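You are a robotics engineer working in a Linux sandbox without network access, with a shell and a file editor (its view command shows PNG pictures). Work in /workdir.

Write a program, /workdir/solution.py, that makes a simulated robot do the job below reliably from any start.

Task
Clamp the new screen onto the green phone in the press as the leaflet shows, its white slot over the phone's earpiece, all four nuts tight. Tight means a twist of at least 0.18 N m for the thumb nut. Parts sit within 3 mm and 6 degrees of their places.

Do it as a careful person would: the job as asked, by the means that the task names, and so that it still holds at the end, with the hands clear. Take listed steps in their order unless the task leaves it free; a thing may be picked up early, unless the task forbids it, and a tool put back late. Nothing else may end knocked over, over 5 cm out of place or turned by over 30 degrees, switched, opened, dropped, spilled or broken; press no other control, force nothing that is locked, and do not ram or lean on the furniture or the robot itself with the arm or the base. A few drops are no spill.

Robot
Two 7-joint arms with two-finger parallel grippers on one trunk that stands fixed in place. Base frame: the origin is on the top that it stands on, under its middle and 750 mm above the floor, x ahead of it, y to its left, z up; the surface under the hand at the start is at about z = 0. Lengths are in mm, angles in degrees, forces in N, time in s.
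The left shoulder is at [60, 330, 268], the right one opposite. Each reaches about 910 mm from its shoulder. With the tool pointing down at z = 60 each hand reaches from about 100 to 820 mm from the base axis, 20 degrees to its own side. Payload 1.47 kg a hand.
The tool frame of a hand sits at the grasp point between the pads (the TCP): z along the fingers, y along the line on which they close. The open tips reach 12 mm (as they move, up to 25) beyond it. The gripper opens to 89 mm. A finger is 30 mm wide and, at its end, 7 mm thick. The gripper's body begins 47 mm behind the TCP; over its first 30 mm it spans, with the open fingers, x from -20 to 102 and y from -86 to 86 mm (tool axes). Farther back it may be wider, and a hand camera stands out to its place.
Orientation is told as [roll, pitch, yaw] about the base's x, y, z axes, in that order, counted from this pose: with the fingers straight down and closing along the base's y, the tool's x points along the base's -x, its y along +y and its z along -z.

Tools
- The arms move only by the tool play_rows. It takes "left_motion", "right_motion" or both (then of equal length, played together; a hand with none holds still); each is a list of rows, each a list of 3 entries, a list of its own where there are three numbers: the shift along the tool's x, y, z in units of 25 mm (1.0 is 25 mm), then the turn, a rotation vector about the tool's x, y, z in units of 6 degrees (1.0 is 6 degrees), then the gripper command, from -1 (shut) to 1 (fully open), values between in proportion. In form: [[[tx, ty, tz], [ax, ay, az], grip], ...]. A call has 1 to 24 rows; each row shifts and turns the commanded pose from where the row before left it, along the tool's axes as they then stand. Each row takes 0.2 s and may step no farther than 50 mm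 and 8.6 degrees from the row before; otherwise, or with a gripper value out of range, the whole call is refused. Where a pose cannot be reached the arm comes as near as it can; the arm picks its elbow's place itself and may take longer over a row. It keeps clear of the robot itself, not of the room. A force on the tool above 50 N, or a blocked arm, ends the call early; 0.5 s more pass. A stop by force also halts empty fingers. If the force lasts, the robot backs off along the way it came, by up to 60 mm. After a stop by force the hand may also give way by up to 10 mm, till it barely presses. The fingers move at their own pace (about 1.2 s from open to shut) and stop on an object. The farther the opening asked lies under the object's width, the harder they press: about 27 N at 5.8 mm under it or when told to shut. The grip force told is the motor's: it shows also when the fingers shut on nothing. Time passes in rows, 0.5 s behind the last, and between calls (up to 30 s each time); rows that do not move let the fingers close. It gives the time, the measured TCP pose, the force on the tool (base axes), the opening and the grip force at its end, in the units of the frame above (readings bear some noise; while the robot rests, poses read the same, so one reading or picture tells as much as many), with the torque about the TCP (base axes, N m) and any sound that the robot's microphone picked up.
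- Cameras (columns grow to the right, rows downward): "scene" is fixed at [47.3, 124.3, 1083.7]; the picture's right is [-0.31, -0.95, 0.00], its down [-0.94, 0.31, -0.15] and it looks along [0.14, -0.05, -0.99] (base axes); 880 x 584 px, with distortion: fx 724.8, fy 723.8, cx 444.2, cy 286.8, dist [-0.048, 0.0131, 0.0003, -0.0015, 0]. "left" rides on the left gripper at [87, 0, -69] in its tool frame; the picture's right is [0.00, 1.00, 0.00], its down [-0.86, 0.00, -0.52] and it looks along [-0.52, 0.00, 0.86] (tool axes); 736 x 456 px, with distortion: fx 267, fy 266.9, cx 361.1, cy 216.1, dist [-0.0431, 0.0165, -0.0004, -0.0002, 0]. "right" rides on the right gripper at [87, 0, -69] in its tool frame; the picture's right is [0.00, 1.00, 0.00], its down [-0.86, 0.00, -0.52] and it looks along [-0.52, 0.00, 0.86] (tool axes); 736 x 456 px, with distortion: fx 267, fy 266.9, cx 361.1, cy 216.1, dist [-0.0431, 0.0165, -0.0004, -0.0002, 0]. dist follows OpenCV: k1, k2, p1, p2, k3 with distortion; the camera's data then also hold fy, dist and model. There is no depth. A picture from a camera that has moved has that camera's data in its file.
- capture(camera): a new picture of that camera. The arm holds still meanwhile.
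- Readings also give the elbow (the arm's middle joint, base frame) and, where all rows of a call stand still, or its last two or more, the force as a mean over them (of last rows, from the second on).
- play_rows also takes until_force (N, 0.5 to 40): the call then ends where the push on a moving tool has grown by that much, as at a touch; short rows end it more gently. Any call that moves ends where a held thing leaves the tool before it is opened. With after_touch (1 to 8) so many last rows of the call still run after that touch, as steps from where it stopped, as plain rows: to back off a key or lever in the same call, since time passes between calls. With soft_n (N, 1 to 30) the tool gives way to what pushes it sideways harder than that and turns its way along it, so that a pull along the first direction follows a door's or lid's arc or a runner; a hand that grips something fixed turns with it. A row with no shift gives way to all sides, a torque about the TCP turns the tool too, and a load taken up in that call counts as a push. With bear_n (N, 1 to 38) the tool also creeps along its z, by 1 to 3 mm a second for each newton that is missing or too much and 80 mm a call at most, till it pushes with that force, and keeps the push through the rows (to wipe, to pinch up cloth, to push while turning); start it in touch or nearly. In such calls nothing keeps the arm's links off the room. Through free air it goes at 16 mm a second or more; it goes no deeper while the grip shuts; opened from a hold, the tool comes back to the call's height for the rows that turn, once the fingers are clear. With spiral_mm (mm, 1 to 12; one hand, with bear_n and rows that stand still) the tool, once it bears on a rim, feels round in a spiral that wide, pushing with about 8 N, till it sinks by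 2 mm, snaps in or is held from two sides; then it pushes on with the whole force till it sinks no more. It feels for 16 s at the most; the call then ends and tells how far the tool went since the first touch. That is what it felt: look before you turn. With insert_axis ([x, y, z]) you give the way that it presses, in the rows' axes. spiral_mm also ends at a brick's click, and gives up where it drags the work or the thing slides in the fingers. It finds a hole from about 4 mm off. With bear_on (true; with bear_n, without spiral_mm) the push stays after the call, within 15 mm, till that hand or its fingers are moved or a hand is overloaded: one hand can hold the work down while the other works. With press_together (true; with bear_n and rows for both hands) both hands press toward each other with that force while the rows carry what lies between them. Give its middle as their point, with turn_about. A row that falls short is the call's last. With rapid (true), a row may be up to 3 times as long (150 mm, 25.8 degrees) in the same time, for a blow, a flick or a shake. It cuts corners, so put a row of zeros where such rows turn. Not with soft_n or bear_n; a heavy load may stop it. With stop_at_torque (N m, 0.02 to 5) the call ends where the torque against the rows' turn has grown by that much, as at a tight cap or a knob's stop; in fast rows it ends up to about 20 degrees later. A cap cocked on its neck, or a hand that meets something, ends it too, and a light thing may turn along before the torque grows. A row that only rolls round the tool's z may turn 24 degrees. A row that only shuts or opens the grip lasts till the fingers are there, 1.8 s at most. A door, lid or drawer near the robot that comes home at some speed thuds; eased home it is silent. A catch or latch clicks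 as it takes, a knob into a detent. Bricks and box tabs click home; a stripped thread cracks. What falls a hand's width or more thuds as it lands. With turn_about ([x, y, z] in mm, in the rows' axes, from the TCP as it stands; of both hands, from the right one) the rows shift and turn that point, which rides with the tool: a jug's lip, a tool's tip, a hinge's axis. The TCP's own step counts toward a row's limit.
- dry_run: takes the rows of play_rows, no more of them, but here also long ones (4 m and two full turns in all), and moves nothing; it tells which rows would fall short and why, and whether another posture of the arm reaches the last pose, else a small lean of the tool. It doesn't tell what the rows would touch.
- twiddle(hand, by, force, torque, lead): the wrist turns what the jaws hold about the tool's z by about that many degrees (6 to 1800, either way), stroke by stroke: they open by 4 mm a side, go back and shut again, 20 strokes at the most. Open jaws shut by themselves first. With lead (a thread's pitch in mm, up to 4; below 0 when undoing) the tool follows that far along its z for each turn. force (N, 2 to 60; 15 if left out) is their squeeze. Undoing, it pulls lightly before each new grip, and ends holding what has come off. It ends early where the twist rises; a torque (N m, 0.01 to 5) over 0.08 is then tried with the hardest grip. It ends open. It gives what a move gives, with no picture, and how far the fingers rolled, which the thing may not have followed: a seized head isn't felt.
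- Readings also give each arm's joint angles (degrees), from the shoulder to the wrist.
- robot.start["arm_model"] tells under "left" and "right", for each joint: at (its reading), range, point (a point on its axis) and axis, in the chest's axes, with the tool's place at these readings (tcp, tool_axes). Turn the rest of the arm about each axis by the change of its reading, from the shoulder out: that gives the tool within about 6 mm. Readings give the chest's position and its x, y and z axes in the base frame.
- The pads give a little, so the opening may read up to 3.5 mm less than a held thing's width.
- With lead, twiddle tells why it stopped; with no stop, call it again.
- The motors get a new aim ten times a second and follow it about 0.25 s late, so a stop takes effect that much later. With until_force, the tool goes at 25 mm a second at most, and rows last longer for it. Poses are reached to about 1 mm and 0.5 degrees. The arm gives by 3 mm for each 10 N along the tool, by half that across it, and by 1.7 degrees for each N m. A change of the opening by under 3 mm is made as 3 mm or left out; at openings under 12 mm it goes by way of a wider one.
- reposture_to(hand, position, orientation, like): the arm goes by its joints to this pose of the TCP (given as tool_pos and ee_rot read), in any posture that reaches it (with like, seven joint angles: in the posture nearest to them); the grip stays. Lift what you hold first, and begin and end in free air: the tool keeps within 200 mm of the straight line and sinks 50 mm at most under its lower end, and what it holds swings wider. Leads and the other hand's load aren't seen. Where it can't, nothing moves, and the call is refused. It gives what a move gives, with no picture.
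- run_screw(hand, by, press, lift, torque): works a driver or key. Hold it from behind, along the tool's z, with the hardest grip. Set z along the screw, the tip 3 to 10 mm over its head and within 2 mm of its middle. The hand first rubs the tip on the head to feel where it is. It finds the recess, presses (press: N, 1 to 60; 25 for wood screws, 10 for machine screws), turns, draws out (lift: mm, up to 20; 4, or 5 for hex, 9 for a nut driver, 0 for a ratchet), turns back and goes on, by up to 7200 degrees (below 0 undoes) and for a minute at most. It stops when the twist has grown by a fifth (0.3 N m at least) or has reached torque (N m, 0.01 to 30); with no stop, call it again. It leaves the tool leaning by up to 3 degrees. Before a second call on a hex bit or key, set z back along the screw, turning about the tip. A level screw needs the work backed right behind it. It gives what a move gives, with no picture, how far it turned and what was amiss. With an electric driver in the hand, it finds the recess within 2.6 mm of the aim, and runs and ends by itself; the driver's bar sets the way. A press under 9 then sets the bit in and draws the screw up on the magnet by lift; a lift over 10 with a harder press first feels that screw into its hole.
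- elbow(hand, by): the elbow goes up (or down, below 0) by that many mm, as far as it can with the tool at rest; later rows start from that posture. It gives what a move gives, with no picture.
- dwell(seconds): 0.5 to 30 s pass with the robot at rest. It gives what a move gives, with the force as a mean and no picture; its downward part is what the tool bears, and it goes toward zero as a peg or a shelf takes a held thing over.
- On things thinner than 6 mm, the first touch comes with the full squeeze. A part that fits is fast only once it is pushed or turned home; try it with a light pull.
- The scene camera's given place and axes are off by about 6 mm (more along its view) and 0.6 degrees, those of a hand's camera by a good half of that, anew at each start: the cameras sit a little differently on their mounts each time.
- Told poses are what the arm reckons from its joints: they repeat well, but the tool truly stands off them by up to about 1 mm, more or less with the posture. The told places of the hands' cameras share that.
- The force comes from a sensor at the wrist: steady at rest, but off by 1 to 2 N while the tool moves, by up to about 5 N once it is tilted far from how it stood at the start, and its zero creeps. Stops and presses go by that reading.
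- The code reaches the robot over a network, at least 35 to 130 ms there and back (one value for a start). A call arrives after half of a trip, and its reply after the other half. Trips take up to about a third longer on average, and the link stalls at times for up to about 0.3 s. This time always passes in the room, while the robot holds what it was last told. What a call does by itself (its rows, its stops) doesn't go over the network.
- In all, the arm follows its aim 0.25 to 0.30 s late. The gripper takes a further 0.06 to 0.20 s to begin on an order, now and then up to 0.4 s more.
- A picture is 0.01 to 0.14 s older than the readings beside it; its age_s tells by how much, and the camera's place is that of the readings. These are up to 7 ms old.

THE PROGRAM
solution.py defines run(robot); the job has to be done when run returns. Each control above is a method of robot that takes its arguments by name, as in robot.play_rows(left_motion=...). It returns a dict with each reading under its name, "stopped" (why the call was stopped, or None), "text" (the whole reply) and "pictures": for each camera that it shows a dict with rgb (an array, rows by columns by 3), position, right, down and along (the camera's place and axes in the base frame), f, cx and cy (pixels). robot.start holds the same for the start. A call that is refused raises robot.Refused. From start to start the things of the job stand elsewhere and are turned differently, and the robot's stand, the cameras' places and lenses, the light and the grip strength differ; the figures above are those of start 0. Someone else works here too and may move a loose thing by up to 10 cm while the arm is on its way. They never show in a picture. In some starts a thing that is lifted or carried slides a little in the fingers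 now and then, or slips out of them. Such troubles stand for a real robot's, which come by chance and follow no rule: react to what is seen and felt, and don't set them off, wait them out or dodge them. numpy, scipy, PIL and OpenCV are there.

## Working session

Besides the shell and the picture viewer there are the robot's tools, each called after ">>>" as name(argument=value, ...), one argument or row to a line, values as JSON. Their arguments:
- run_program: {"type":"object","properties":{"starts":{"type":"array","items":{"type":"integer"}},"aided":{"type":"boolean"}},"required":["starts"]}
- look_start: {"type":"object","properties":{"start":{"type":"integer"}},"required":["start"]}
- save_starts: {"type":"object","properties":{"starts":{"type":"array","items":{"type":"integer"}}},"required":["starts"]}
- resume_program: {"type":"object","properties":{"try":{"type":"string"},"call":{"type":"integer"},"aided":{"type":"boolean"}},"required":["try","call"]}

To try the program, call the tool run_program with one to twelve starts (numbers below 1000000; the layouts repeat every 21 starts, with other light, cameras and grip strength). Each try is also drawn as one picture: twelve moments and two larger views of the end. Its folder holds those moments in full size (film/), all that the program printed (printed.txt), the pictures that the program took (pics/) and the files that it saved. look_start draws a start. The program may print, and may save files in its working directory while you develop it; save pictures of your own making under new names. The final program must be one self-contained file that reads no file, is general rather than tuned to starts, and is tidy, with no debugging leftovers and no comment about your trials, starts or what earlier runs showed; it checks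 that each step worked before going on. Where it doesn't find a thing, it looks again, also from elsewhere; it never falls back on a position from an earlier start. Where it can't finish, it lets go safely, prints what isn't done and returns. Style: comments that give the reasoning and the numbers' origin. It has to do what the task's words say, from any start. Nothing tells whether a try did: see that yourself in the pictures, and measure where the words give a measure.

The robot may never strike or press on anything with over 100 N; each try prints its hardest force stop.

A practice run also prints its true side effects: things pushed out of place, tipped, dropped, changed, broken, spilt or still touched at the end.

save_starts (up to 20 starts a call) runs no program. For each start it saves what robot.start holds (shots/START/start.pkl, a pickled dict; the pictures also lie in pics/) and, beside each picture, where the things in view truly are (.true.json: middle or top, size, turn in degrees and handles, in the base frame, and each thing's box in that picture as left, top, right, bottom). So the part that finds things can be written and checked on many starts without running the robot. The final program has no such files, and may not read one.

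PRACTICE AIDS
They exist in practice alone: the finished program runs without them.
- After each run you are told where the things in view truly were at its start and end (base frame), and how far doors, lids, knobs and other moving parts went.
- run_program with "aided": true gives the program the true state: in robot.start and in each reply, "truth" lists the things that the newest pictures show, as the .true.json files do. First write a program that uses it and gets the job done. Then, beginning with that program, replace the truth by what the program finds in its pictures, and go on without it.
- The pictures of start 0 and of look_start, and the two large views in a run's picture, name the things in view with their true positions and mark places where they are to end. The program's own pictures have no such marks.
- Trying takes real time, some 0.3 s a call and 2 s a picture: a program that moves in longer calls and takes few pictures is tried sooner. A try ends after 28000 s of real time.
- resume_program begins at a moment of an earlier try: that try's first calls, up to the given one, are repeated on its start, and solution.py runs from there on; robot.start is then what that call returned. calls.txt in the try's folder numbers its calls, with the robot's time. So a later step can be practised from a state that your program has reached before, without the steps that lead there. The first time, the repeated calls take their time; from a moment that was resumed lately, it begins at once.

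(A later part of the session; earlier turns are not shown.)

```bash
cd /workdir; cat src/g_*.py src/h_*.py
```

```text
# --------------------------------------------------------------------------------------
# Plans: which hand takes a part, by which grasp, and along which way it is carried.
# --------------------------------------------------------------------------------------

WIDTH = {'stop': 32, 'pad': 62, 'phone': 64, 'screen': 61, 'plate': 62, 'bar': 24, 'washer': 20, 'nut': 28}
# How high the fingertips are over a part's underside. The screen and the washers are so thin that
# the tips reach past them, beside the stand and the rail.
TIPS = {'stop': 4.0, 'pad': 1.5, 'phone': 1.5, 'screen': -1.5, 'plate': 2.0, 'bar': 2.5, 'washer': -1.5, 'nut': 4.0}
# A carried part stays this high: over every loose thing (19 mm), and over the studs at the press.
CARRY, OVER_STUDS = 28.0, STUD_TOP + 9


class Part:
    def __init__(self, kind, pose):
        self.kind, self.pose = kind, pose
        self.seat = None

    @property
    def thing(self):
        return SHAPES[self.kind], self.pose


Grasp = collections.namedtuple('Grasp', 'tool width cost plain')
Pick = collections.namedtuple('Pick', 'cost key grasp opening posture')
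Plan = collections.namedtuple('Plan', 'cost key arm part grasp opening posture goal seat')


def drop_gap(kind):
    """Tips that reach past a thin part stop short of what it is laid on, and it falls the rest."""
    return {'screen': 4.0, 'washer': 2.0}.get(kind, 0.0)


def lowest_point(kind, pose):
    return apply(pose, np.concatenate(SHAPES[kind].corners))[:, 2].min()


def pinches(kind, pose, rail_yaw):
    """Where the fingers can close on a part, as (x, y, bearing, width, cost, the most lean) in its own frame."""
    if kind == 'stop':
        # In line with an arm, from its end to the socket's outer face; across an arm's end; across the corners.
        return [(-3.5, -8, 90, 32, 0, 60), (-8, -3.5, 0, 32, 0, 60), (-3.5, -27, 0, 9, 2.5, 0), (-27, -3.5, 90, 9, 2.5, 0),
                (-4, -4, 45, 33.9, 1, 30), (-11.5, -11.5, 135, 35.4, 1.5, 60)]
    # A leaning pad holds a thin part by one corner only.
    lean = 60 if HEIGHT[kind] > 10 else 30 if HEIGHT[kind] > 5 else 0
    if kind not in ('washer', 'nut'):
        return [(x, 0, 90, WIDTH[kind], abs(x) / 12, lean) for x in (0, 10, -10, 25, -25, 42, -42)]
    if lean_of(pose) > 8:
        bearings = [np.degrees(np.arctan2(pose[2, 1], pose[2, 0])) + 90]
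    elif kind == 'washer' and pose[2, 3] == LEVELS['washer'][0]:
        bearings = [rail_yaw - yaw_of(pose) + 90]
    else:
        bearings = range(0, 180, 30)
    return [(0, 0, bearing, WIDTH[kind], 0, lean) for bearing in bearings]


def grasps(kind, pose, rail_yaw):
    """The tool's poses in the part's frame. Only plain ones, square to a level part, are sure enough
    for the press; the others are for getting a part out of a tight place or back on its feet."""
    height, found = HEIGHT[kind], []
    floor = max(lowest_point(kind, pose) + min(TIPS[kind], 1.5), 0.7)
    # Taken by its upper half only, a part needs less room beside it, but may slide less before it falls.
    depths = ((height / 2 - TIPS[kind], 0), (0, 1.5))[:1 + (height > 6)]
    for (x, y, bearing, width, cost, most), flip, lean, (depth, extra) in itertools.product(
            pinches(kind, pose, rail_yaw), (0, 180), range(-60, 61, 15), depths):
        closing = (pose @ turn(z=bearing + flip))[:3, 0]
        if abs(closing[2]) > 0.65 or abs(lean) > (0 if extra else most):
            continue
        down = unit(closing * closing[2] - (0, 0, 1))
        # Leaning about the closing axis keeps the pads flat on the part, but lowers one corner of the tips.
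        tips = (frame(apply(pose, (x, y, height / 2)), np.c_[np.cross(closing, down), closing, down])
                @ turn(y=lean) @ shift(z=depth))
        tips = raised(tips, max(floor - apply(tips, at_height(oblong(30, width + 15), 0))[:, 2].min(), 0))
        found.append(Grasp(inverse(pose) @ tips @ shift(z=-tip_reach(width)), width, cost + extra + abs(lean) / 12,
                           abs(x) < 28 and bearing % 90 * (kind == 'stop') == 0 and lean == 0 and pose[2, 2] > 0.998))
    return found


def pick_options(arm, part, room, rail_yaw, plain):
    """The grasps that the arm can make, the easiest first."""
    fitting = []
    for k, grasp in enumerate(grasps(part.kind, part.pose, rail_yaw)):
        # The fingers come down with 6 mm of play on each side, or with less where neighbours are close.
        for play, cost in ((6, 0), (3, 1.5), (2, 4)) if grasp.plain or not plain else ():
            if room.fits((part.pose @ grasp.tool)[None], grasp.width, play, tight=play < 3)[0]:
                fitting.append((grasp.cost + cost, k, grasp, grasp.width + 2 * play))
                break
    if not fitting:
        return []
    postures, strains = arm.approaches(np.array([part.pose @ grasp.tool for _, _, grasp, _ in fitting]))
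    spot = tuple((place_of(part.pose) // 20).tolist())
    return sorted((Pick(cost + strain, (arm.side, spot, k, plain), grasp, opening, posture)
                   for (cost, k, grasp, opening), posture, strain in zip(fitting, postures, strains) if strain < np.inf),
                  key=lambda pick: pick.cost)


def pair_up(arm, part, picks, goals, room):
    """Plans that join the picks with goals, each a (seat, part's pose, cost), that the same hand can reach."""
    pairs = [(pick, goal) for pick in picks for goal in goals if (goal[1] @ pick.grasp.tool)[2, 2] < -0.45]
    tools = np.array([raised(pose, drop_gap(part.kind)) @ pick.grasp.tool for pick, (_, pose, _) in pairs])
    fitting = [k for k, (pick, (seat, _, _)) in enumerate(pairs)
               if room.fits(tools[k:k + 1], pick.grasp.width, 5, tight=seat is not None)[0]]
    if not fitting:
        return []
    # Many pairs end in the same pose of the tool.
    _, first, same = np.unique(tools[fitting].reshape(-1, 16).round(2), axis=0, return_index=True, return_inverse=True)
    postures, strains = arm.approaches(tools[fitting][first])
    return [Plan(pick.cost + cost + strains[k] + norm(place_of(pose) - place_of(part.pose)) / 500
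                 + abs(postures[k, 6] - pick.posture[6]) / 300 + 0.5 * arm.parked,
                 pick.key, arm, part, pick.grasp, pick.opening, pick.posture, pose, seat)
            for (pick, (seat, pose, cost)), k in zip((pairs[i] for i in fitting), same.ravel()) if strains[k] < np.inf]


def find_way(arm, kind, held, start, end, posture, room, last_height):
    """The tool's poses from `start`, with the part at `held` in it, to straight over `end`; or None.

    The way is as low as the room allows, so that a part that slips doesn't fall far.
    """
    load, shares = apply(held, underside(kind)), np.linspace(0, 1, 49)
    yaw = yaw_of(end @ inverse(start))
    rest = untwist(inverse(turn(z=yaw) @ start) @ end) * (0, 0, 0, 1, 1, 1)
    line = place_of(end) - place_of(start)
    aside = unit(np.cross((0, 0, 1), line))
    ways = []
    # The hand turns the short or the long way round, at any stage of a straight or a bowed way.
    for total, (early, late), bow in itertools.product((yaw, yaw - np.copysign(360, yaw)),
                                                       ((0, 1), (0.4, 1), (0, 0.6), (0.35, 0.65)),
                                                       (0, 70, -70, 150, -150, 260, -260)):
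        turned = ramp(shares, early, late)
        poses = np.tile(np.eye(4), (len(shares), 1, 1))
        poses[:, :3, :3] = (Rotation.from_rotvec(np.outer(turned, (0, 0, total)), degrees=True).as_matrix() @ start[:3, :3]
                            @ Rotation.from_rotvec(np.outer(turned, rest[3:]), degrees=True).as_matrix())
        poses[:, :3, 3] = place_of(start) + np.outer(shares, line) + np.outer(4 * bow * shares * (1 - shares), aside)
        lowest = (poses[:, 2, :3] @ load.T).min(1) + poses[:, 2, 3]
        run = np.r_[0, norm(np.diff(poses[:, :2, 3], axis=0)).cumsum()]
        # Where the part starts from, it may be closer to things than it is allowed to come on its way.
        need = 8 - room.clearance(poses, WIDTH[kind], load)
        need[run < 12] = 8 - room.clearance(poses[run < 12], WIDTH[kind], load, closely=True)
        heights = poses[:, 2, 3] + np.maximum(need, CARRY - lowest)
        heights[-1] = max(heights[-1], poses[-1, 2, 3] + last_height - lowest[-1])
        heights = (ndimage.maximum_filter1d(heights, 3) - abs(run[:, None] - run)).max(1)
        lowest, poses[:, 2, 3] = lowest + heights - poses[:, 2, 3], heights
        if lowest.max() < 190:
            ways.append((run[-1] / 300 + abs(total) / 180 + lowest.mean() / 15 + lowest.max() / 60 + (late - early < 1) / 10, poses))
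    if not ways:
        return None
    costs, ways = map(np.array, zip(*sorted(ways, key=lambda way: way[0])))
    # Follow each way with the joints, from the grasp to the part's goal.
    joints, worst = np.tile(posture, (len(ways), 1)), np.zeros(len(ways))
    for poses in [*np.swapaxes(ways, 0, 1)[::2], np.tile(end, (len(ways), 1, 1))]:
        joints, reached = arm.links.solve(poses, joints, 4)
        worst = np.maximum(worst, np.where(reached, arm.links.strain(joints, arm.strangers), np.inf))
    best = (costs + worst).argmin()
    if worst[best] == np.inf:
        return None
    kept = [ways[best, 0]]
    for pose, following in zip(ways[best, 1:], ways[best, 2:]):
        distance, angle = apart(kept[-1], following)
        if distance > 28 or angle > 7.5:
            kept.append(pose)
    return kept + [ways[best, -1]]


def rightings(kind, pose):
    """The attitudes, each with a cost, in which to let go of a part that now lies at `pose`.

    A part that has tipped over needn't be set quite upright: from 30 degrees off, it falls the rest.
    One that lies on its head is first laid on its side.
    """
    if kind in ('pad', 'plate', 'bar', 'washer') and pose[2, 2] < 0:
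        pose = pose @ turn(x=180)
    up, angle = pose[2, :3], np.degrees(np.arccos(np.clip(pose[2, 2], -1, 1)))
    if angle < 40:
        return [(turn(z=yaw_of(pose)), 0)]
    if angle > 140:
        tilts = [(turn(x=100) @ turn(z=yaw), 0) for yaw in range(0, 360, 90)]
    else:
        axis = unit(np.cross(up, (0, 0, 1)))
        tilts = [(twist(np.r_[0, 0, 0, rest * axis]), rest / 15) for rest in (0, 15, 30)]
    return [(raised(tilt, -lowest_point(kind, tilt)), cost) for tilt, cost in tilts]


def free_spots(kind, heights, start, end, shoulders):
    """Places on bare wood with room for a part and the fingers, those with the least detour first.

    They keep 280 mm from the shoulders: nearer to its own foot, an arm has to contort itself.
    """
    free = ((ndimage.distance_transform_edt(heights <= 0) * CELL > WIDTH[kind] / 2 + 22)
            & (ndimage.distance_transform_edt(heights <= STUD_TOP) * CELL > 100))
    spots = CELLS[free][:, :2]
    spots = spots[np.all([norm(spots - shoulder[:2]) > 280 for shoulder in shoulders], 0)]
    spots = spots[np.argsort(norm(spots - start[:2, 3]) + norm(spots - end[:2, 3]))]
    while len(spots):
        yield spots[0]
        spots = spots[norm(spots - spots[0]) > 45]


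# --------------------------------------------------------------------------------------
# The job.
# --------------------------------------------------------------------------------------

KIT = {'press': 1, 'stop': 4, 'pad': 1, 'phone': 1, 'screen': 1, 'plate': 1, 'bar': 2, 'washer': 4, 'nut': 4}
ROUND = range(0, 360, 30)
# The leaflet's steps in their order. Each seat is (x, y, z, the yaws that are right) on the press;
# each z is the one before plus that part's height, the screen lying sunk in the phone's rim.
SEATS = {
    'stop': [(*peg, BASE_TOP, (90 * k,)) for k, peg in enumerate(PEGS)],
    'pad': [(0, 0, BASE_TOP, (0, 180))],
    'phone': [(0, 0, 20.0, (0, 180))],
    'screen': [(0, 0, 26.0, (0, 180))],
    'plate': [(0, 0, 28.0, (0, 180))],
    'bar': [(x, 0, 38.0, (90, 270)) for x in (40, -40)],
    'washer': [(*stud, 50.0, ROUND) for stud in STUDS],
    'nut': [(*stud, 54.0, ROUND) for stud in STUDS],
}
# Where the cameras look straight down from for the first survey, as (x, y, the tool's yaw), 420 mm up.
# Together they show all that the arms reach, most of it from three sides or more.
SURVEY = {'right': ((330, -20, -90), (380, -330, -90), (300, -170, 180), (370, -170, 0)),
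          'left': ((330, 20, 90), (380, 330, 90), (300, 560, 180), (330, 200, 180), (370, 500, 0))}


def overhead(x, y, yaw, z):
    """The tool's pose that has its camera look straight down from that place."""
    return upright(x, y, yaw, z) @ DOWN @ turn(y=31) @ shift(*-place_of(CAMERA))


class Job:
    def __init__(self, robot):
        self.robot, readings = robot, dict(robot.start)
        self.arms = [Arm(robot, side, readings) for side in ('right', 'left')]
        for arm, other in zip(self.arms, self.arms[::-1]):
            arm.strangers = np.r_[POLE, np.c_[other.links.balls(other.rest_posture)[0], RADII]]
        feet = [(FOOT, shift(*arm.links.shoulder[:2])) for arm in self.arms]
        self.fixed = self.own_body = stamp(np.zeros(CELLS.shape[:2], np.float32), [(MAST, np.eye(4)), *feet])
        self.parts, self.press, self.supports, self.rail_yaw = [], None, {}, 0.0
        self.spoilt = set()

    # ----- What is where -----

    def heights(self, without=()):
        return stamp(self.fixed, [part.thing for part in self.parts if part not in without])

    def room(self, *without):
        return Room(self.heights(without))

    def others(self, *parts):
        return [part.thing for part in self.parts if part not in parts]

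    def seated(self, kind):
        return [part for part in self.parts if part.kind == kind and part.seat is not None]

    def loose(self, kind):
        return [part for part in self.parts if part.kind == kind and part.seat is None]

    def seat_pose(self, kind, seat, yaw):
        x, y, z, _ = SEATS[kind][seat]
        return self.press.pose @ upright(x, y, yaw, z)

    def goals(self, kind):
        """The free seats of a kind, each with every pose in which a part is right there."""
        taken = [part.seat for part in self.seated(kind)]
        goals = [(seat, self.seat_pose(kind, seat, yaw), 0) for seat, (*_, yaws) in enumerate(SEATS[kind])
                 for yaw in yaws if seat not in taken]
        if kind == 'screen':
            # The slot and the earpiece are both at their part's +x end.
            phone = self.seated('phone')[0].pose
            goals = [goal for goal in goals if abs(wrap(yaw_of(goal[1]) - yaw_of(phone))) < 90]
        return goals

    def use(self, arm):
        """Gets the other arm out of this one's way."""
        for other in self.arms:
            if other is not arm:
                other.park(self.room())

    def survey_views(self):
        room, views = self.room(), []
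        for arm in sorted(self.arms, key=lambda arm: arm.parked):
            self.use(arm)
            arm.set_opening(OPEN)
            goals = [overhead(*station, 420) for station in SURVEY[arm.side]]
            for goal, posture in zip(goals, arm.links.postures(goals, arm.strangers)[0]):
                arm.travel(goal, posture, room)
                views.append(arm.look())
        return views

    def first_survey(self):
        for arm in self.arms:
            arm.move(at_least(arm.aim, TALL + 75))
        views, mounts = self.survey_views(), [arm.mount for arm in self.arms]
        for mount in mounts:
            learn_wood(mount, [view for view in views if view.mount is mount])
        # The large parts show even through uncalibrated cameras, and calibrate them for the small ones.
        large = choose(candidates(('press', 'pad', 'phone', 'screen', 'plate', 'bar'), views), KIT)
        calibrate(mounts, views, large, (8, 6, 4, 3, 2, 1.5))
        self.map_table(views, calibrate(mounts, views, choose(candidates(KIT, views), KIT), (3, 2, 1.5)))

    def survey(self):
        """Finds all anew that isn't on the press."""
        views = self.survey_views()
        self.parts = [part for part in self.parts if part.seat is not None]
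        if self.parts:
            self.parts.append(self.press)
        wanted = {kind: count - sum(part.kind == kind for part in self.parts) for kind, count in KIT.items()}
        found = candidates([kind for kind in KIT if wanted[kind]], views, others=self.others())
        self.map_table(views, choose(found, wanted, self.others()))

    def map_table(self, views, found):
        self.parts += [Part(kind, pose) for kind, pose in found]
        note('FOUND', ' '.join('%s(%.0f,%.0f,%.0f)' % (k, *place_of(p)) for k, p in found)[:109], len(found))
        self.press = self.loose('press')[0]
        # The stand and the rail are wood themselves; they are known by what lies on them, and remembered.
        for screen in (part for part in self.loose('screen') if part.pose[2, 3] > 5):
            self.supports['stand'] = Shape().solid(prism(oblong(131, 61), -0.5, 0)), screen.pose
        washers = np.array([place_of(part.pose) for part in self.loose('washer') if part.pose[2, 3] > 5])
        if len(washers) > 1 and 'rail' not in self.supports:
            along = np.linalg.svd(washers - washers.mean(0))[2][0]
            self.rail_yaw = np.degrees(np.arctan2(along[1], along[0]))
            rail = Shape().solid(prism(oblong(190, 22), 0, 4)).solid(prism(oblong(190, 12), 0, 7))
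            self.supports['rail'] = rail, upright(*washers.mean(0)[:2], self.rail_yaw)
        others = open_ends(lean_leaflets(carve(views, self.others())))
        self.fixed = stamp(np.where(self.own_body > 0, self.own_body, others), self.supports.values())

    # ----- Choosing what to do -----

    def direct_plans(self, part, pose=None):
        """The plans that take a part, from where it is or from `pose`, right to a seat."""
        trial = part if pose is None else Part(part.kind, pose)
        room, goals = self.room(part), self.goals(part.kind)
        return [plan for arm in self.arms
                for plan in pair_up(arm, trial, pick_options(arm, trial, room, self.rail_yaw, plain=True), goals, room)]

    def way_for(self, plan, held=None, start=None, posture=None):
        held = inverse(plan.grasp.tool) if held is None else held
        return find_way(plan.arm, plan.part.kind, held, plan.part.pose @ plan.grasp.tool if start is None else start,
                        plan.goal @ inverse(held), plan.posture if posture is None else posture,
                        self.room(plan.part), CARRY if plan.seat is None else OVER_STUDS)

    def first_workable(self, plans, limit=np.inf, also=lambda plan: True):
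        plans = sorted((plan for plan in plans if plan.key not in self.spoilt), key=lambda plan: plan.cost)
        return next((plan for plan in plans[:16] if plan.cost < limit and also(plan) and self.way_for(plan)), None)

    def table_plans(self, part, picks, away_from=()):
        """For one free spot after the other, the plans that lay the part down there."""
        heights = stamp(self.heights([part]), away_from)
        room, shoulders = Room(heights), [arm.links.shoulder for arm in self.arms]
        for x, y in itertools.islice(free_spots(part.kind, heights, part.pose, self.press.pose, shoulders), 16):
            goals = [(None, upright(x, y, yaw) @ tilt, cost) for tilt, cost in rightings(part.kind, part.pose)
                     for yaw in range(0, 360, 30)]
            free = room.headroom(room.wide, underside(part.kind) * (1, 1, 0), np.array([goal[1] for goal in goals])) > -1
            yield [plan for arm in picks for plan in pair_up(arm, part, picks[arm], list(itertools.compress(goals, free)), room)]

    def any_picks(self, part):
        room = self.room(part)
        return {arm: [pick for pick in pick_options(arm, part, room, self.rail_yaw, plain=False)
                      if pick.key not in self.spoilt][:8] for arm in self.arms}

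    def relay_plan(self, part, limit, away_from=()):
        """A plan that lays a part down where a hand can take it on to its seat at less than that cost."""
        @functools.lru_cache(maxsize=None)
        def leads_on(x, y, yaw):
            return any(onward.cost < limit for onward in self.direct_plans(part, upright(x, y, yaw)))

        def useful(plan):
            return limit == np.inf or lean_of(plan.goal) > 1 or leads_on(*plan.goal[:2, 3], round(yaw_of(plan.goal)))
        picks = {arm: [pick for pick in picks if pick.cost < limit + 1] for arm, picks in self.any_picks(part).items()}
        found = (self.first_workable(plans, limit + 2, useful) for plans in self.table_plans(part, picks, away_from))
        return next(filter(None, found), None) if any(picks.values()) else None

    def clearing_plan(self, part):
        """A plan that moves a neighbour without which a part could be grasped."""
        for other in self.parts:
            # The screen and the washers are thin, and better left on their stand and their rail.
            if (other is not part and other.seat is None and other.kind not in ('press', 'screen', 'washer')
                    and apart(other.pose, part.pose)[0] < 160):
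                room = self.room(part, other)
                if any(pick.cost < 7 for arm in self.arms for pick in pick_options(arm, part, room, self.rail_yaw, False)):
                    plan = self.relay_plan(other, np.inf, [(Shape().solid(prism(disc(220), 0, 1)), part.pose)])
                    if plan:
                        return plan
        return None

    def choose_plan(self, kind):
        """The easiest way to get on with that kind: right to a seat, or else by way of the table."""
        parts = self.loose(kind)
        direct = [plan for part in parts for plan in self.direct_plans(part)]
        for limit in (4, 7, 12):
            plans = itertools.chain((self.first_workable(direct, limit),),
                                    (self.relay_plan(part, limit - 0.5) for part in parts),
                                    (self.clearing_plan(part) for part in parts if limit == 7 and not direct))
            plan = next(filter(None, plans), None)
            if plan:
                return plan
        return self.first_workable(direct)

    # ----- Following what is in view -----

    def follow(self, part, view):
        pose, grade = fit_edges(part.kind, part.pose, [view], self.others(part),
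                                (2, 2, 0, 0, 0, 0 if part.kind in ('nut', 'washer') else 3), (6, 4, 3, 2, 1.5, 1.5))
        note('follow', untwist(inverse(part.pose) @ pose), grade)
        if grade < 0.3 or apart(pose, part.pose)[0] > 6:
            raise Setback(f'the {part.kind} is not where it was')
        part.pose = pose

    def follow_press(self, view):
        before = self.press.pose
        pose, agree = fit_edges('press', upright(*before[:2, 3], yaw_of(before)), [view], self.others(self.press),
                                (2, 2, 0.7, 0, 0, 1.5))
        note('press', untwist(inverse(before) @ pose), pose[2, 3], agree)
        for part in self.parts:
            if part is self.press or part.seat is not None:
                part.pose = pose @ inverse(before) @ part.pose
```

```bash
cd /workdir; cat src/i_*.py; cat dev/tail.py dev/build.sh dev/sum.sh dev/nt.sh dev/calls.py dev/replay.py dev/lib.py dev/t11.py dev/t13.py
```

```text
# --------------------------------------------------------------------------------------
# One part's trip.
# --------------------------------------------------------------------------------------

# The height at which a part that comes down first meets the press: the pegs, the stops or the studs.
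ENTRY = {'stop': PEG_TOP, 'bar': STUD_TOP, 'washer': STUD_TOP, 'nut': STUD_TOP}
STOP_TOP = BASE_TOP + HEIGHT['stop']


class Errand:
    """Fetches a part by a plan and sets it down. `held` is the part's pose in the tool frame."""

    def __init__(self, job, plan):
        self.job, self.plan, self.arm, self.part = job, plan, plan.arm, plan.part
        self.kind, self.held = plan.part.kind, inverse(plan.grasp.tool)

    @property
    def in_hand(self):
        """The pads give, so a part reads up to 3.5 mm narrow; empty fingers go on to 8 mm under it."""
        return -4.5 < self.arm.opening - WIDTH[self.kind] < 2.5 and self.arm.asked < WIDTH[self.kind]

    def tool_for(self, pose, lift=0.0):
        return raised(pose, lift) @ inverse(self.held)

    def fetch(self):
        job, arm, part = self.job, self.arm, self.part
        job.use(arm)
        arm.set_opening(self.plan.opening)
        arm.travel(self.tool_for(part.pose, HOVER), self.plan.posture, Room(job.heights()))
        job.follow(part, arm.look())
        way = job.way_for(self.plan)
        if way is None or not arm.can_follow([self.tool_for(part.pose), *way, self.tool_for(self.goal)]):
            raise OutOfReach(f'the {arm.side} arm could not carry the {self.kind} that way')
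        arm.move(self.tool_for(part.pose, 24))
        job.follow(part, arm.look())
        arm.move(self.tool_for(part.pose), step=8, until_force=6)
        arm.set_opening(WIDTH[self.kind] - 8)
        if not self.in_hand:
            raise Setback(f'the fingers did not get hold of the {self.kind}')
        # Closing has pushed the part to the middle, so its place in the hand is measured now.
        view = arm.look()
        pose = view.tool @ self.held
        part.pose = upright(*pose[:2, 3], yaw_of(pose), part.pose[2, 3])
        job.follow(part, view)
        self.held = inverse(view.tool) @ part.pose

    def look(self):
        """Measures the part in the fingers, and the press under it."""
        job, part = self.job, self.part
        if not self.in_hand:
            raise Setback(f'the {self.kind} slipped out of the fingers')
        view = self.arm.look()
        pose, agree = fit_edges(self.kind, view.tool @ self.held, [view], (), (1, 1, 1, 2, 2, 1))
        note('held', untwist(inverse(view.tool) @ pose @ inverse(self.held)), agree)
        part.pose = view.tool @ self.held
        if self.plan.seat is not None:
            job.follow_press(view)

    @property
    def goal(self):
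        plan = self.plan
        if plan.seat is None:
            return plan.goal
        yaw = min(SEATS[self.kind][plan.seat][3], key=lambda yaw: abs(wrap(yaw_of(self.job.press.pose) + yaw - yaw_of(plan.goal))))
        return self.job.seat_pose(self.kind, plan.seat, yaw)

    def carry(self):
        way = self.job.way_for(self.plan, self.held, self.arm.aim, self.arm.joints)
        if way is None:
            raise Setback(f'there is no way to carry the {self.kind}')
        self.arm.move(*way)
        self.look()

    def height_left(self):
        return (self.arm.pose @ self.held)[2, 3] - self.goal[2, 3]

    def set_down(self):
        arm, kind = self.arm, self.kind
        if self.plan.seat is not None:
            arm.move(self.tool_for(self.goal, ENTRY.get(kind, STOP_TOP) + 5 - self.goal[2, 3]), step=15)
            self.look()
            note('miss', untwist(inverse(self.goal) @ self.part.pose))
            arm.move(self.tool_for(self.goal, ENTRY.get(kind, STOP_TOP) + 1.5 - self.goal[2, 3]))
            note('miss', untwist(inverse(self.goal) @ arm.pose @ self.held))
        # Tips that reach past a thin part stop short of what it is laid on, and it falls the rest.
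        gap = max(0.7 - TIPS[kind], 0)
        arm.attempt(self.tool_for(self.goal, gap if gap else -1.5), step=3, until_force=5)
        note('down', untwist(inverse(self.goal) @ arm.pose @ self.held), arm.reading('wrist_force'), arm.readings['stopped'])
        left = 10.5 if kind == 'nut' and self.plan.seat is not None else gap + 1.5
        if self.height_left() > left:
            arm.play(arm.rows([arm.aim] * 2, 1, 1), bear_n=8, spiral_mm=3)
            arm.aim = arm.pose
            note('spiral', untwist(inverse(self.goal) @ arm.pose @ self.held), arm.reading('mean force'), arm.readings['stopped'])
        if self.height_left() > left:
            raise Setback(f'the {kind} does not go down into its place')
        if kind == 'nut' and self.plan.seat is not None:
            for _ in range(5):
                stopped = arm.call('twiddle', hand=arm.side, by=1080, lead=1.25, torque=0.25)
                note('twiddle', arm.readings['fingers rolled'], self.height_left(), stopped)
                if stopped:
                    break
            arm.aim, arm.asked = arm.pose, arm.opening
        else:
            arm.set_opening(WIDTH[kind] + 10)
        self.part.pose, self.part.seat = self.goal, self.plan.seat
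        arm.move(at_least(arm.aim, 110))
        view = arm.look()
        pose, agree = fit_edges(kind, self.part.pose, [view], self.job.others(self.part), (1, 1, 1, 1, 1, 2))
        note('placed', untwist(inverse(self.goal) @ pose), agree)

    def abandon(self):
        """Lays a part that is still held on the table, lets go and gets the hand clear."""
        job, arm, part = self.job, self.arm, self.part
        arm.aim = arm.pose
        if self.in_hand:
            arm.attempt(raised(arm.aim, max(OVER_STUDS - (arm.aim @ self.held)[2, 3], 0)))
            part.pose = arm.aim @ self.held
            pick = (0.0, (None,) * 3, Grasp(inverse(self.held), 0.0, False), WIDTH[self.kind] + 10, arm.joints)
            plan = next(filter(None, (job.first_workable(plans, np.inf) for plans in job.table_plans(part, {arm: [pick]}))), None)
            note('LAY DOWN', plan and place_of(plan.goal))
            if plan:
                self.plan = plan
                arm.attempt(*job.way_for(plan))
                arm.attempt(self.tool_for(plan.goal, -2), step=4, until_force=4)
        arm.set_opening(max(arm.asked, WIDTH[self.kind] + 10))
        arm.attempt(at_least(arm.aim, 110))


def run(robot):
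    job = Job(robot)
    job.first_survey()
    setbacks = 0
    for kind in SEATS:
        while len(job.seated(kind)) < KIT[kind] and setbacks < 6:
            plan = job.choose_plan(kind)
            if plan is None:
                note('NO PLAN', kind)
                return
            note('PLAN', kind, plan.arm.side, place_of(plan.part.pose), plan.seat, plan.cost, plan.posture)
            errand = Errand(job, plan)
            try:
                errand.fetch()
                errand.carry()
                errand.set_down()
            except OutOfReach as setback:
                note('SETBACK', setback)
                job.spoilt.add(plan.key)
                setbacks += 0.3
            except Setback as setback:
                note('SETBACK', setback)
                setbacks += 1
                errand.abandon()
                job.survey()
    for arm in job.arms:
        arm.park(Room(job.heights()))


# ---- development only: logging ----
import pickle as _pickle, time as _time, traceback as _tb
_LOG = []
def _fmt(v):
    if isinstance(v, (np.ndarray, list, tuple)):
        return '[' + ' '.join(_fmt(x) for x in v) + ']'
    if isinstance(v, (float, np.floating)):
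        return ('%.2f' if abs(v) < 1 else '%.1f' if abs(v) < 20 else '%.0f') % v
    return str(v)[:110]
_NOTES = []
def note(*a):
    _NOTES.append('%d ' % len(_LOG) + ' '.join(_fmt(v) for v in a))
def _strip(r):
    r = dict(r)
    if r.get('pictures'):
        r['pictures'] = {c: {k: v for k, v in p.items() if k != 'rgb'} for c, p in r['pictures'].items()}
    return r
class _Rec:
    def __init__(s, robot):
        s._r, s.start, s.Refused = robot, robot.start, robot.Refused
    def __getattr__(s, name):
        def f(**k):
            try:
                r = getattr(s._r, name)(**k)
            except s.Refused as e:
                _LOG.append((name, k, str(e))); note('REFUSED', name, e); raise
            _LOG.append((name, k, _strip(r)))
            if r.get('sound') or 'sound' in r['text']: note('SOUND', r.get('sound'))
            if r.get('stopped') and 'changed by as much' not in r['stopped']: note('STOP', name, r['stopped'][15:] if r['stopped'].startswith('stopped in row') else r['stopped'])
            return r
        return f
_run = run
def run(robot):
    t = _time.process_time()
    try:
        _run(_Rec(robot))
    except Exception:
        _NOTES.append(_tb.format_exc()); print('CRASH', _tb.format_exc()[-150:])
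    finally:
        if type(robot).__name__ != 'Replay':
            _pickle.dump((_strip(robot.start), _LOG), open('rec.pkl', 'wb'))
            open('notes.txt', 'w').write('\n'.join(_NOTES) + '\ncpu %.0f\n' % (_time.process_time() - t))
#!/bin/bash
# build.sh dev  -> with logging; build.sh -> final (note() lines removed)
cd /workdir
if [ "$1" = dev ]; then cat src/*.py dev/tail.py > solution.py
else cat src/*.py | grep -v '^ *note(' > solution.py; fi
python3 -m py_compile solution.py && wc -l solution.py
#!/bin/bash
# sum.sh RUN : setbacks and last lines of each try of that run
for d in /workdir/runs/$1_start*; do echo "== $(basename $d) $(tail -1 $d/calls.txt) $(tail -1 $d/notes.txt)"
awk '/ PLAN /{p=$1" "$3" "$4} /SETBACK|REFUSED|NO PLAN|LAY DOWN|SOUND|Error|left the tool|DONE|SLID|RESCUE/{print "  ["p"] "substr($0,1,120)}' $d/notes.txt; done
#!/bin/bash
# nt.sh RUN from to : notes in that range of calls
awk -v a=$2 -v b=$3 '$1>=a && $1<=b' /workdir/runs/$1/notes.txt | grep -v '^    \|STOP play_rows . (.* it sank' | sed 's/stopped in row.*//; s/ 0\.00 0\.00 0\.00//' | cut -c1-140
import pickle,sys,glob,numpy as np
run=glob.glob(f'/workdir/runs/{sys.argv[1]}*')[0]
S,L=pickle.load(open(run+'/rec.pkl','rb'));a,b=int(sys.argv[2]),int(sys.argv[3])
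r1=lambda v:np.round(v,1).tolist()
for i,(n,k,r) in list(enumerate(L,1))[a-1:b]:
    h=k.get('hand') or k.get('camera') or ('left' if 'left_motion' in k else 'right')
    arg={x:(len(v) if 'motion' in x else r1(v) if isinstance(v,list) else v) for x,v in k.items() if x!='hand'}
    if isinstance(r,str) or 'time_s' not in r: print(i,n,arg,r if isinstance(r,str) else '');continue
    print(i,n,h[0],arg,'t',r['time_s'],r[h+'_tool_pos'],r[h+'_ee_rot'],'w',r[h+'_gripper_width'],r[h+'_finger_force'],'F',r[h+'_wrist_force'],*(['q',np.round(r[h+'_joint angles']).astype(int).tolist()] if len(sys.argv)>4 else []),(r['stopped'] or '')[:70])
from lib import *
import lib
class End(BaseException): pass
class Replay:
    """Gives back a recorded run's replies; raises End at call `upto`."""
    class Refused(Exception): pass
    def __init__(s,run,upto=10**9):
        s.dir=glob.glob(f'/workdir/runs/{run}*')[0] if '_' not in run else '/workdir/runs/'+run
        s.start,s.log=pickle.load(open(s.dir+'/rec.pkl','rb'));s.i=0;s.upto=upto;s.truth=None
        for c,p in s.start['pictures'].items(): p['rgb']=s.pic(0,c)
    def pic(s,n,c):
        if n:
            fs=sorted((f for f in os.listdir(s.dir+'/pics') if f.endswith('.png') and not f.startswith('000')),key=lambda f:int(f.split('_')[0]))
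            f=fs[sum(l[0]=='capture' for l in s.log[:n])-1];assert c in f
        else: f=f'000_{c}.png'
        return np.ascontiguousarray(cv2.imread(f'{s.dir}/pics/{f}')[...,::-1])
    def reply(s,i):
        n,k,r=s.log[i-1]
        if n=='capture': r=dict(r,pictures={c:dict(p,rgb=s.pic(i,c)) for c,p in r['pictures'].items()})
        return r
    def __getattr__(s,name):
        def f(**k):
            if s.i>=min(len(s.log),s.upto): raise End
            n,k0,r=s.log[s.i]
            if n!=name: print('DIVERGED at',s.i+1,n,name);raise End
            s.i+=1
            if isinstance(r,str): raise s.Refused(r)
            s.truth=r.get('truth',s.truth)
            return s.reply(s.i)
        return f
def locals_at_end(f):
    """runs f; on any exception gives {function name: locals}"""
    import traceback
    try: f()
    except BaseException as e:
        tb=e.__traceback__;out={}
        while tb: out[tb.tb_frame.f_code.co_name]=tb.tb_frame.f_locals;tb=tb.tb_next
        print('ended by',type(e).__name__,e);return out
import glob,pickle,sys,os
sys.path.insert(0,'/workdir/dev')
from sheet import sheet
def source(): return ''.join(open(f).read() for f in sorted(glob.glob('/workdir/src/*.py')))
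import numpy as np
np.set_printoptions(suppress=True,linewidth=200,precision=2)
def note(*a): pass
exec(source(),globals())
NAMES={'press base':'press','corner stop':'stop','silicone pad':'pad','screenless phone':'phone','new screen':'screen','press plate':'plate','clamp bar':'bar','thick washer':'washer','thumb nut':'nut'}
def true_pose(t):
    k=NAMES[t['name']];c=t['centre'];T=upright(c[0],c[1],t['yaw'],t['foot_top_z'][0])
    if k=='stop':T=T@shift(8,8)
    if k=='bar':T=T@turn(z=90)
    return k,T
def load(run):
    L=pickle.load(open(f'/workdir/runs/{run}/log.pkl','rb'));m={'left':Mount(),'right':Mount()};V=[];tr={}
    for l in L:
        for t in l[2].get('truth',[]):
            if t['name'] in NAMES: tr[(t['name'],tuple(t['centre']))]=true_pose(t)
        if l[1]=='scene':continue
        v=View(l[2]['pictures'][l[1]],m[l[1]],l[3][l[1]+'_gripper_width']);v.side=l[1];v.tag=l[0];V.append(v)
    return V,m,list(tr.values())
SURVEYS=sorted([os.path.basename(d) for d in glob.glob('/workdir/runs/01[01]_start*')],key=lambda s:int(s.split('start')[1])%21)
def draw(v,items,scale=2,crop=True,pad=10,size=None):
    """items: list of base-frame point arrays"""
    im=cv2.resize(v.rgb,None,fx=scale,fy=scale,interpolation=cv2.INTER_CUBIC);al=[]
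    for P in items:
        uv=(v.pixels(P)+.5)*scale-.5;al.append(uv)
        for u in uv: cv2.circle(im,(int(u[0]*16),int(u[1]*16)),14,(255,0,255),-1,cv2.LINE_AA,4)
    if crop:
        uv=np.concatenate(al);lo=np.maximum(uv.min(0)-pad*scale,0).astype(int);hi=(uv.max(0)+pad*scale).astype(int);im=im[lo[1]:hi[1],lo[0]:hi[0]]
    if size: f=size/max(im.shape[:2]);im=cv2.resize(im,None,fx=f,fy=f,interpolation=cv2.INTER_AREA)
    return np.ascontiguousarray(im)
def start_truth(s):
    import json;tr={}
    for f in glob.glob(f'/workdir/shots/{s}/**/*.true.json',recursive=True):
        d=json.load(open(f));d=d if isinstance(d,list) else d.get('things',d)
        for t in d:
            if t['name'] in NAMES: tr[(t['name'],tuple(t['centre']))]=true_pose(t)
    return list(tr.values())
def loadcal(run):
    V,m,tr=load(run);c,p=pickle.load(open('/workdir/dev/cal.pkl','rb'))[run]
    for h in m: m[h].camera,m[h].arm=c[h];m[h].known=True
    return V,m,p
def loadfound(run):
    V,m,tr=load(run);c,p=pickle.load(open('/workdir/dev/found.pkl','rb'))[run]
    for h in m: m[h].camera,m[h].arm,m[h].wood=c[h];m[h].known=True
    return V,m,p
def u8(a): return (np.clip(a,0,1)*255).astype(np.uint8)
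from lib import *
import time
from multiprocessing import Pool
class R:
    def __init__(s,n): s.start=pickle.load(open(f'/workdir/shots/{n}/start.pkl','rb'))
def setq(a,p,q): a.aim=p;a.readings[a.side+'_joint angles']=q
def go(run):
    cv2.setNumThreads(1)
    V,m,p=loadfound(run);j=Job(R(int(run.split('start')[1])));j.map_table(V,p);t=time.time();o=run[9:]+':'
    for kind in SEATS:
        n=0
        while j.loose(kind):
            pl=j.choose_plan(kind);n+=1
            if pl is None or n>10: o+=f' FAIL {kind}{[q.pose[:2,3].round() for q in j.loose(kind)]}';[setattr(q,'seat',0) for q in j.loose(kind)];break
            for a in j.arms:
                if a is not pl.arm and not a.parked:
                    if not next(a.routes(a.rest,a.rest_posture[0],Room(j.heights())),None): o+=' NOPARK '
                    setq(a,a.rest,a.rest_posture[0])
                a.parked=a is not pl.arm
            a=pl.arm;a.readings[a.side+'_gripper_width']=pl.opening
            if not next(a.routes(raised(pl.part.pose@pl.grasp.tool,75),pl.posture,Room(j.heights())),None): o+=f' NOWAY{kind}{pl.part.pose[:2,3]}{a.side[0]} '
            e=at_least(pl.goal@pl.grasp.tool,110);setq(a,e,a.links.postures([e],a.strangers)[0][0])
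            if pl.cost>4 or pl.part.kind!=kind: o+=f' {"R" if pl.seat is None else "D"}:{pl.part.kind}{pl.part.pose[:2,3].round()}{pl.arm.side[0]} c{pl.cost:.1f} L{lean_of(pl.grasp.tool):.0f}{" TIGHT" if pl.opening-pl.grasp.width<5 else ""}'+f' q{pl.posture[2]:.0f} '
            else: o+=pl.arm.side[0] if pl.seat is not None else '*'
            pl.part.pose=pl.goal;pl.part.seat=pl.seat
    return o+f' t{time.time()-t:.0f}'
if __name__=='__main__':
    np.set_printoptions(precision=0,formatter={'float':lambda v:'%d'%v})
    runs=[SURVEYS[int(a)] for a in sys.argv[1:]] or SURVEYS
    for r in Pool(2).imap(go,runs):print(r)
# why a part has no plan:  t13.py layout kind x y
from t11 import *
np.set_printoptions(precision=0,formatter={'float':lambda v:'%d'%v if abs(v)<1e9 else 'inf'})
def prep(n,kind,x,y,last=True):
    run=SURVEYS[n%21];V,m,p=loadfound(run);j=Job(R(int(run.split('start')[1])));j.map_table(V,p)
    part=min(j.loose(kind),key=lambda q:norm(q.pose[:2,3]-(x,y)))
    for k in SEATS:
        for q in j.loose(k):
            if q is not part and (k!=kind or last):
                q.seat,q.pose=j.goals(k)[0][:2]
        if k==kind:break
    return j,part
def why(n,kind,x,y):
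    j,part=prep(n,kind,x,y);room=Room(j.heights([part]));G=grasps(kind,part.pose,j.rail_yaw)
    tools=np.array([part.pose@g.tool for g in G]);fit=room.fits(tools,WIDTH[kind],2,True)
    o=f'{n} {kind} {part.pose[:2,3]} yaw {yaw_of(part.pose):.0f} grasps {len(G)} fit {fit.sum()}'
    for a in j.arms:
        q,s=a.links.postures(tools,a.strangers);o+=f' | {a.side} reach {np.isfinite(s).sum()} both {(np.isfinite(s)&fit).sum()} best {s[fit].min() if fit.any() else 0:.1f}'
    print(o,'direct',len(j.direct_plans(part)))
    H=j.heights([part]);c=cells_of(part.pose[:3,3]).astype(int);im=cv2.applyColorMap(u8(np.sqrt(H/265)),cv2.COLORMAP_JET)
    cv2.polylines(im,[cv2.convexHull(cells_of(apply(part.pose,np.concatenate(SHAPES[kind].corners)))[:,::-1].round().astype(np.int32))],True,(255,255,255))
    im=np.pad(im,((100,100),(100,100),(0,0)))[c[0]+15:c[0]+185,c[1]+15:c[1]+185][::-1,::-1]
    return cv2.resize(im,None,fx=2,fy=2,interpolation=cv2.INTER_NEAREST)
if __name__=='__main__':
    ims=[why(int(a.split(',')[0]),a.split(',')[1],*map(float,a.split(',')[2:])) for a in sys.argv[1:]]
    while len(ims)%4: ims.append(ims[0]*0)
    cv2.imwrite('/tmp/v.png',np.vstack([np.hstack(ims[i:i+4]) for i in range(0,len(ims),4)]))
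```

View /workdir/start0/pics/000_scene.png

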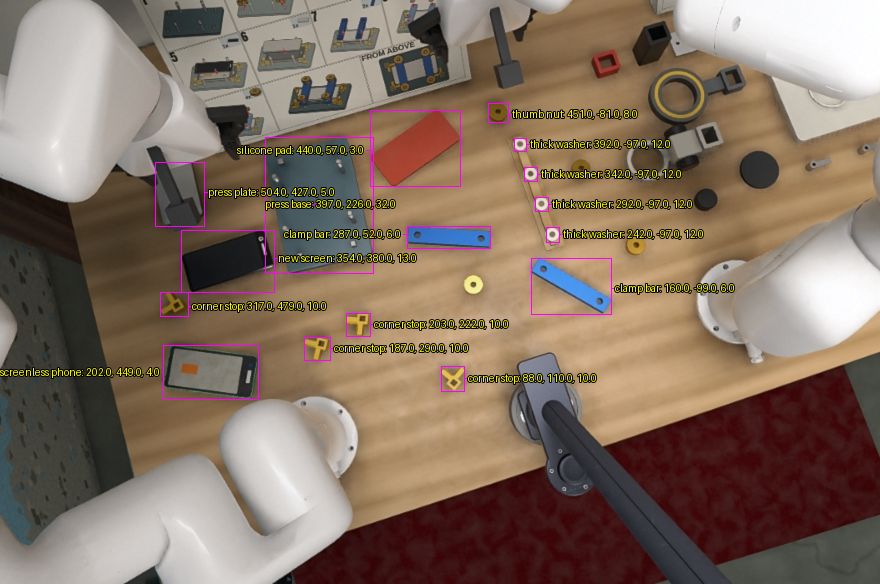

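```bash
cd /workdir/dev; export OMP_NUM_THREADS=1; time python3 t13.py 17,stop,102,-9 12,stop,191,-270 14,phone,283,486 7,bar,149,338; time python3 t11.py 12 14 17
```

```text
17 stop [102 -8] yaw -66 grasps 80 fit 0 | right reach 26 both 0 best 0.0 | left reach 26 both 0 best 0.0 direct 0
12 stop [191 -270] yaw -97 grasps 80 fit 50 | right reach 26 both 17 best 0.4 | left reach 26 both 22 best 0.0 direct 2
14 phone [283 485] yaw 72 grasps 84 fit 18 | right reach 6 both 6 best 0.0 | left reach 84 both 18 best 0.0 direct 0
7 bar [149 337] yaw 80 grasps 140 fit 14 | right reach 2 both 0 best inf | left reach 16 both 8 best 1.1 direct 0
33:lll NOWAYstop[191 -270]l * D:stop[184 -10]r c6.2 L0 q-1 lrlllllllllllr t33
14:rrl*ll R:phone[283 486]r c7.2 L30 q-1  NOPARK  R:phone[270 516]l c4.3 L0 q2 lllrlllllllll t10
17:r*r R:stop[42 227]l c5.3 L30 q57 r FAIL stop[array([102, -9])]r R:phone[179 446]l c4.2 L15 q-55 llllrrrrrrrrr t11
real	0m9.366s
user	0m7.466s
sys	0m2.166s

real	0m34.911s
user	0m57.178s
sys	0m1.500s
```

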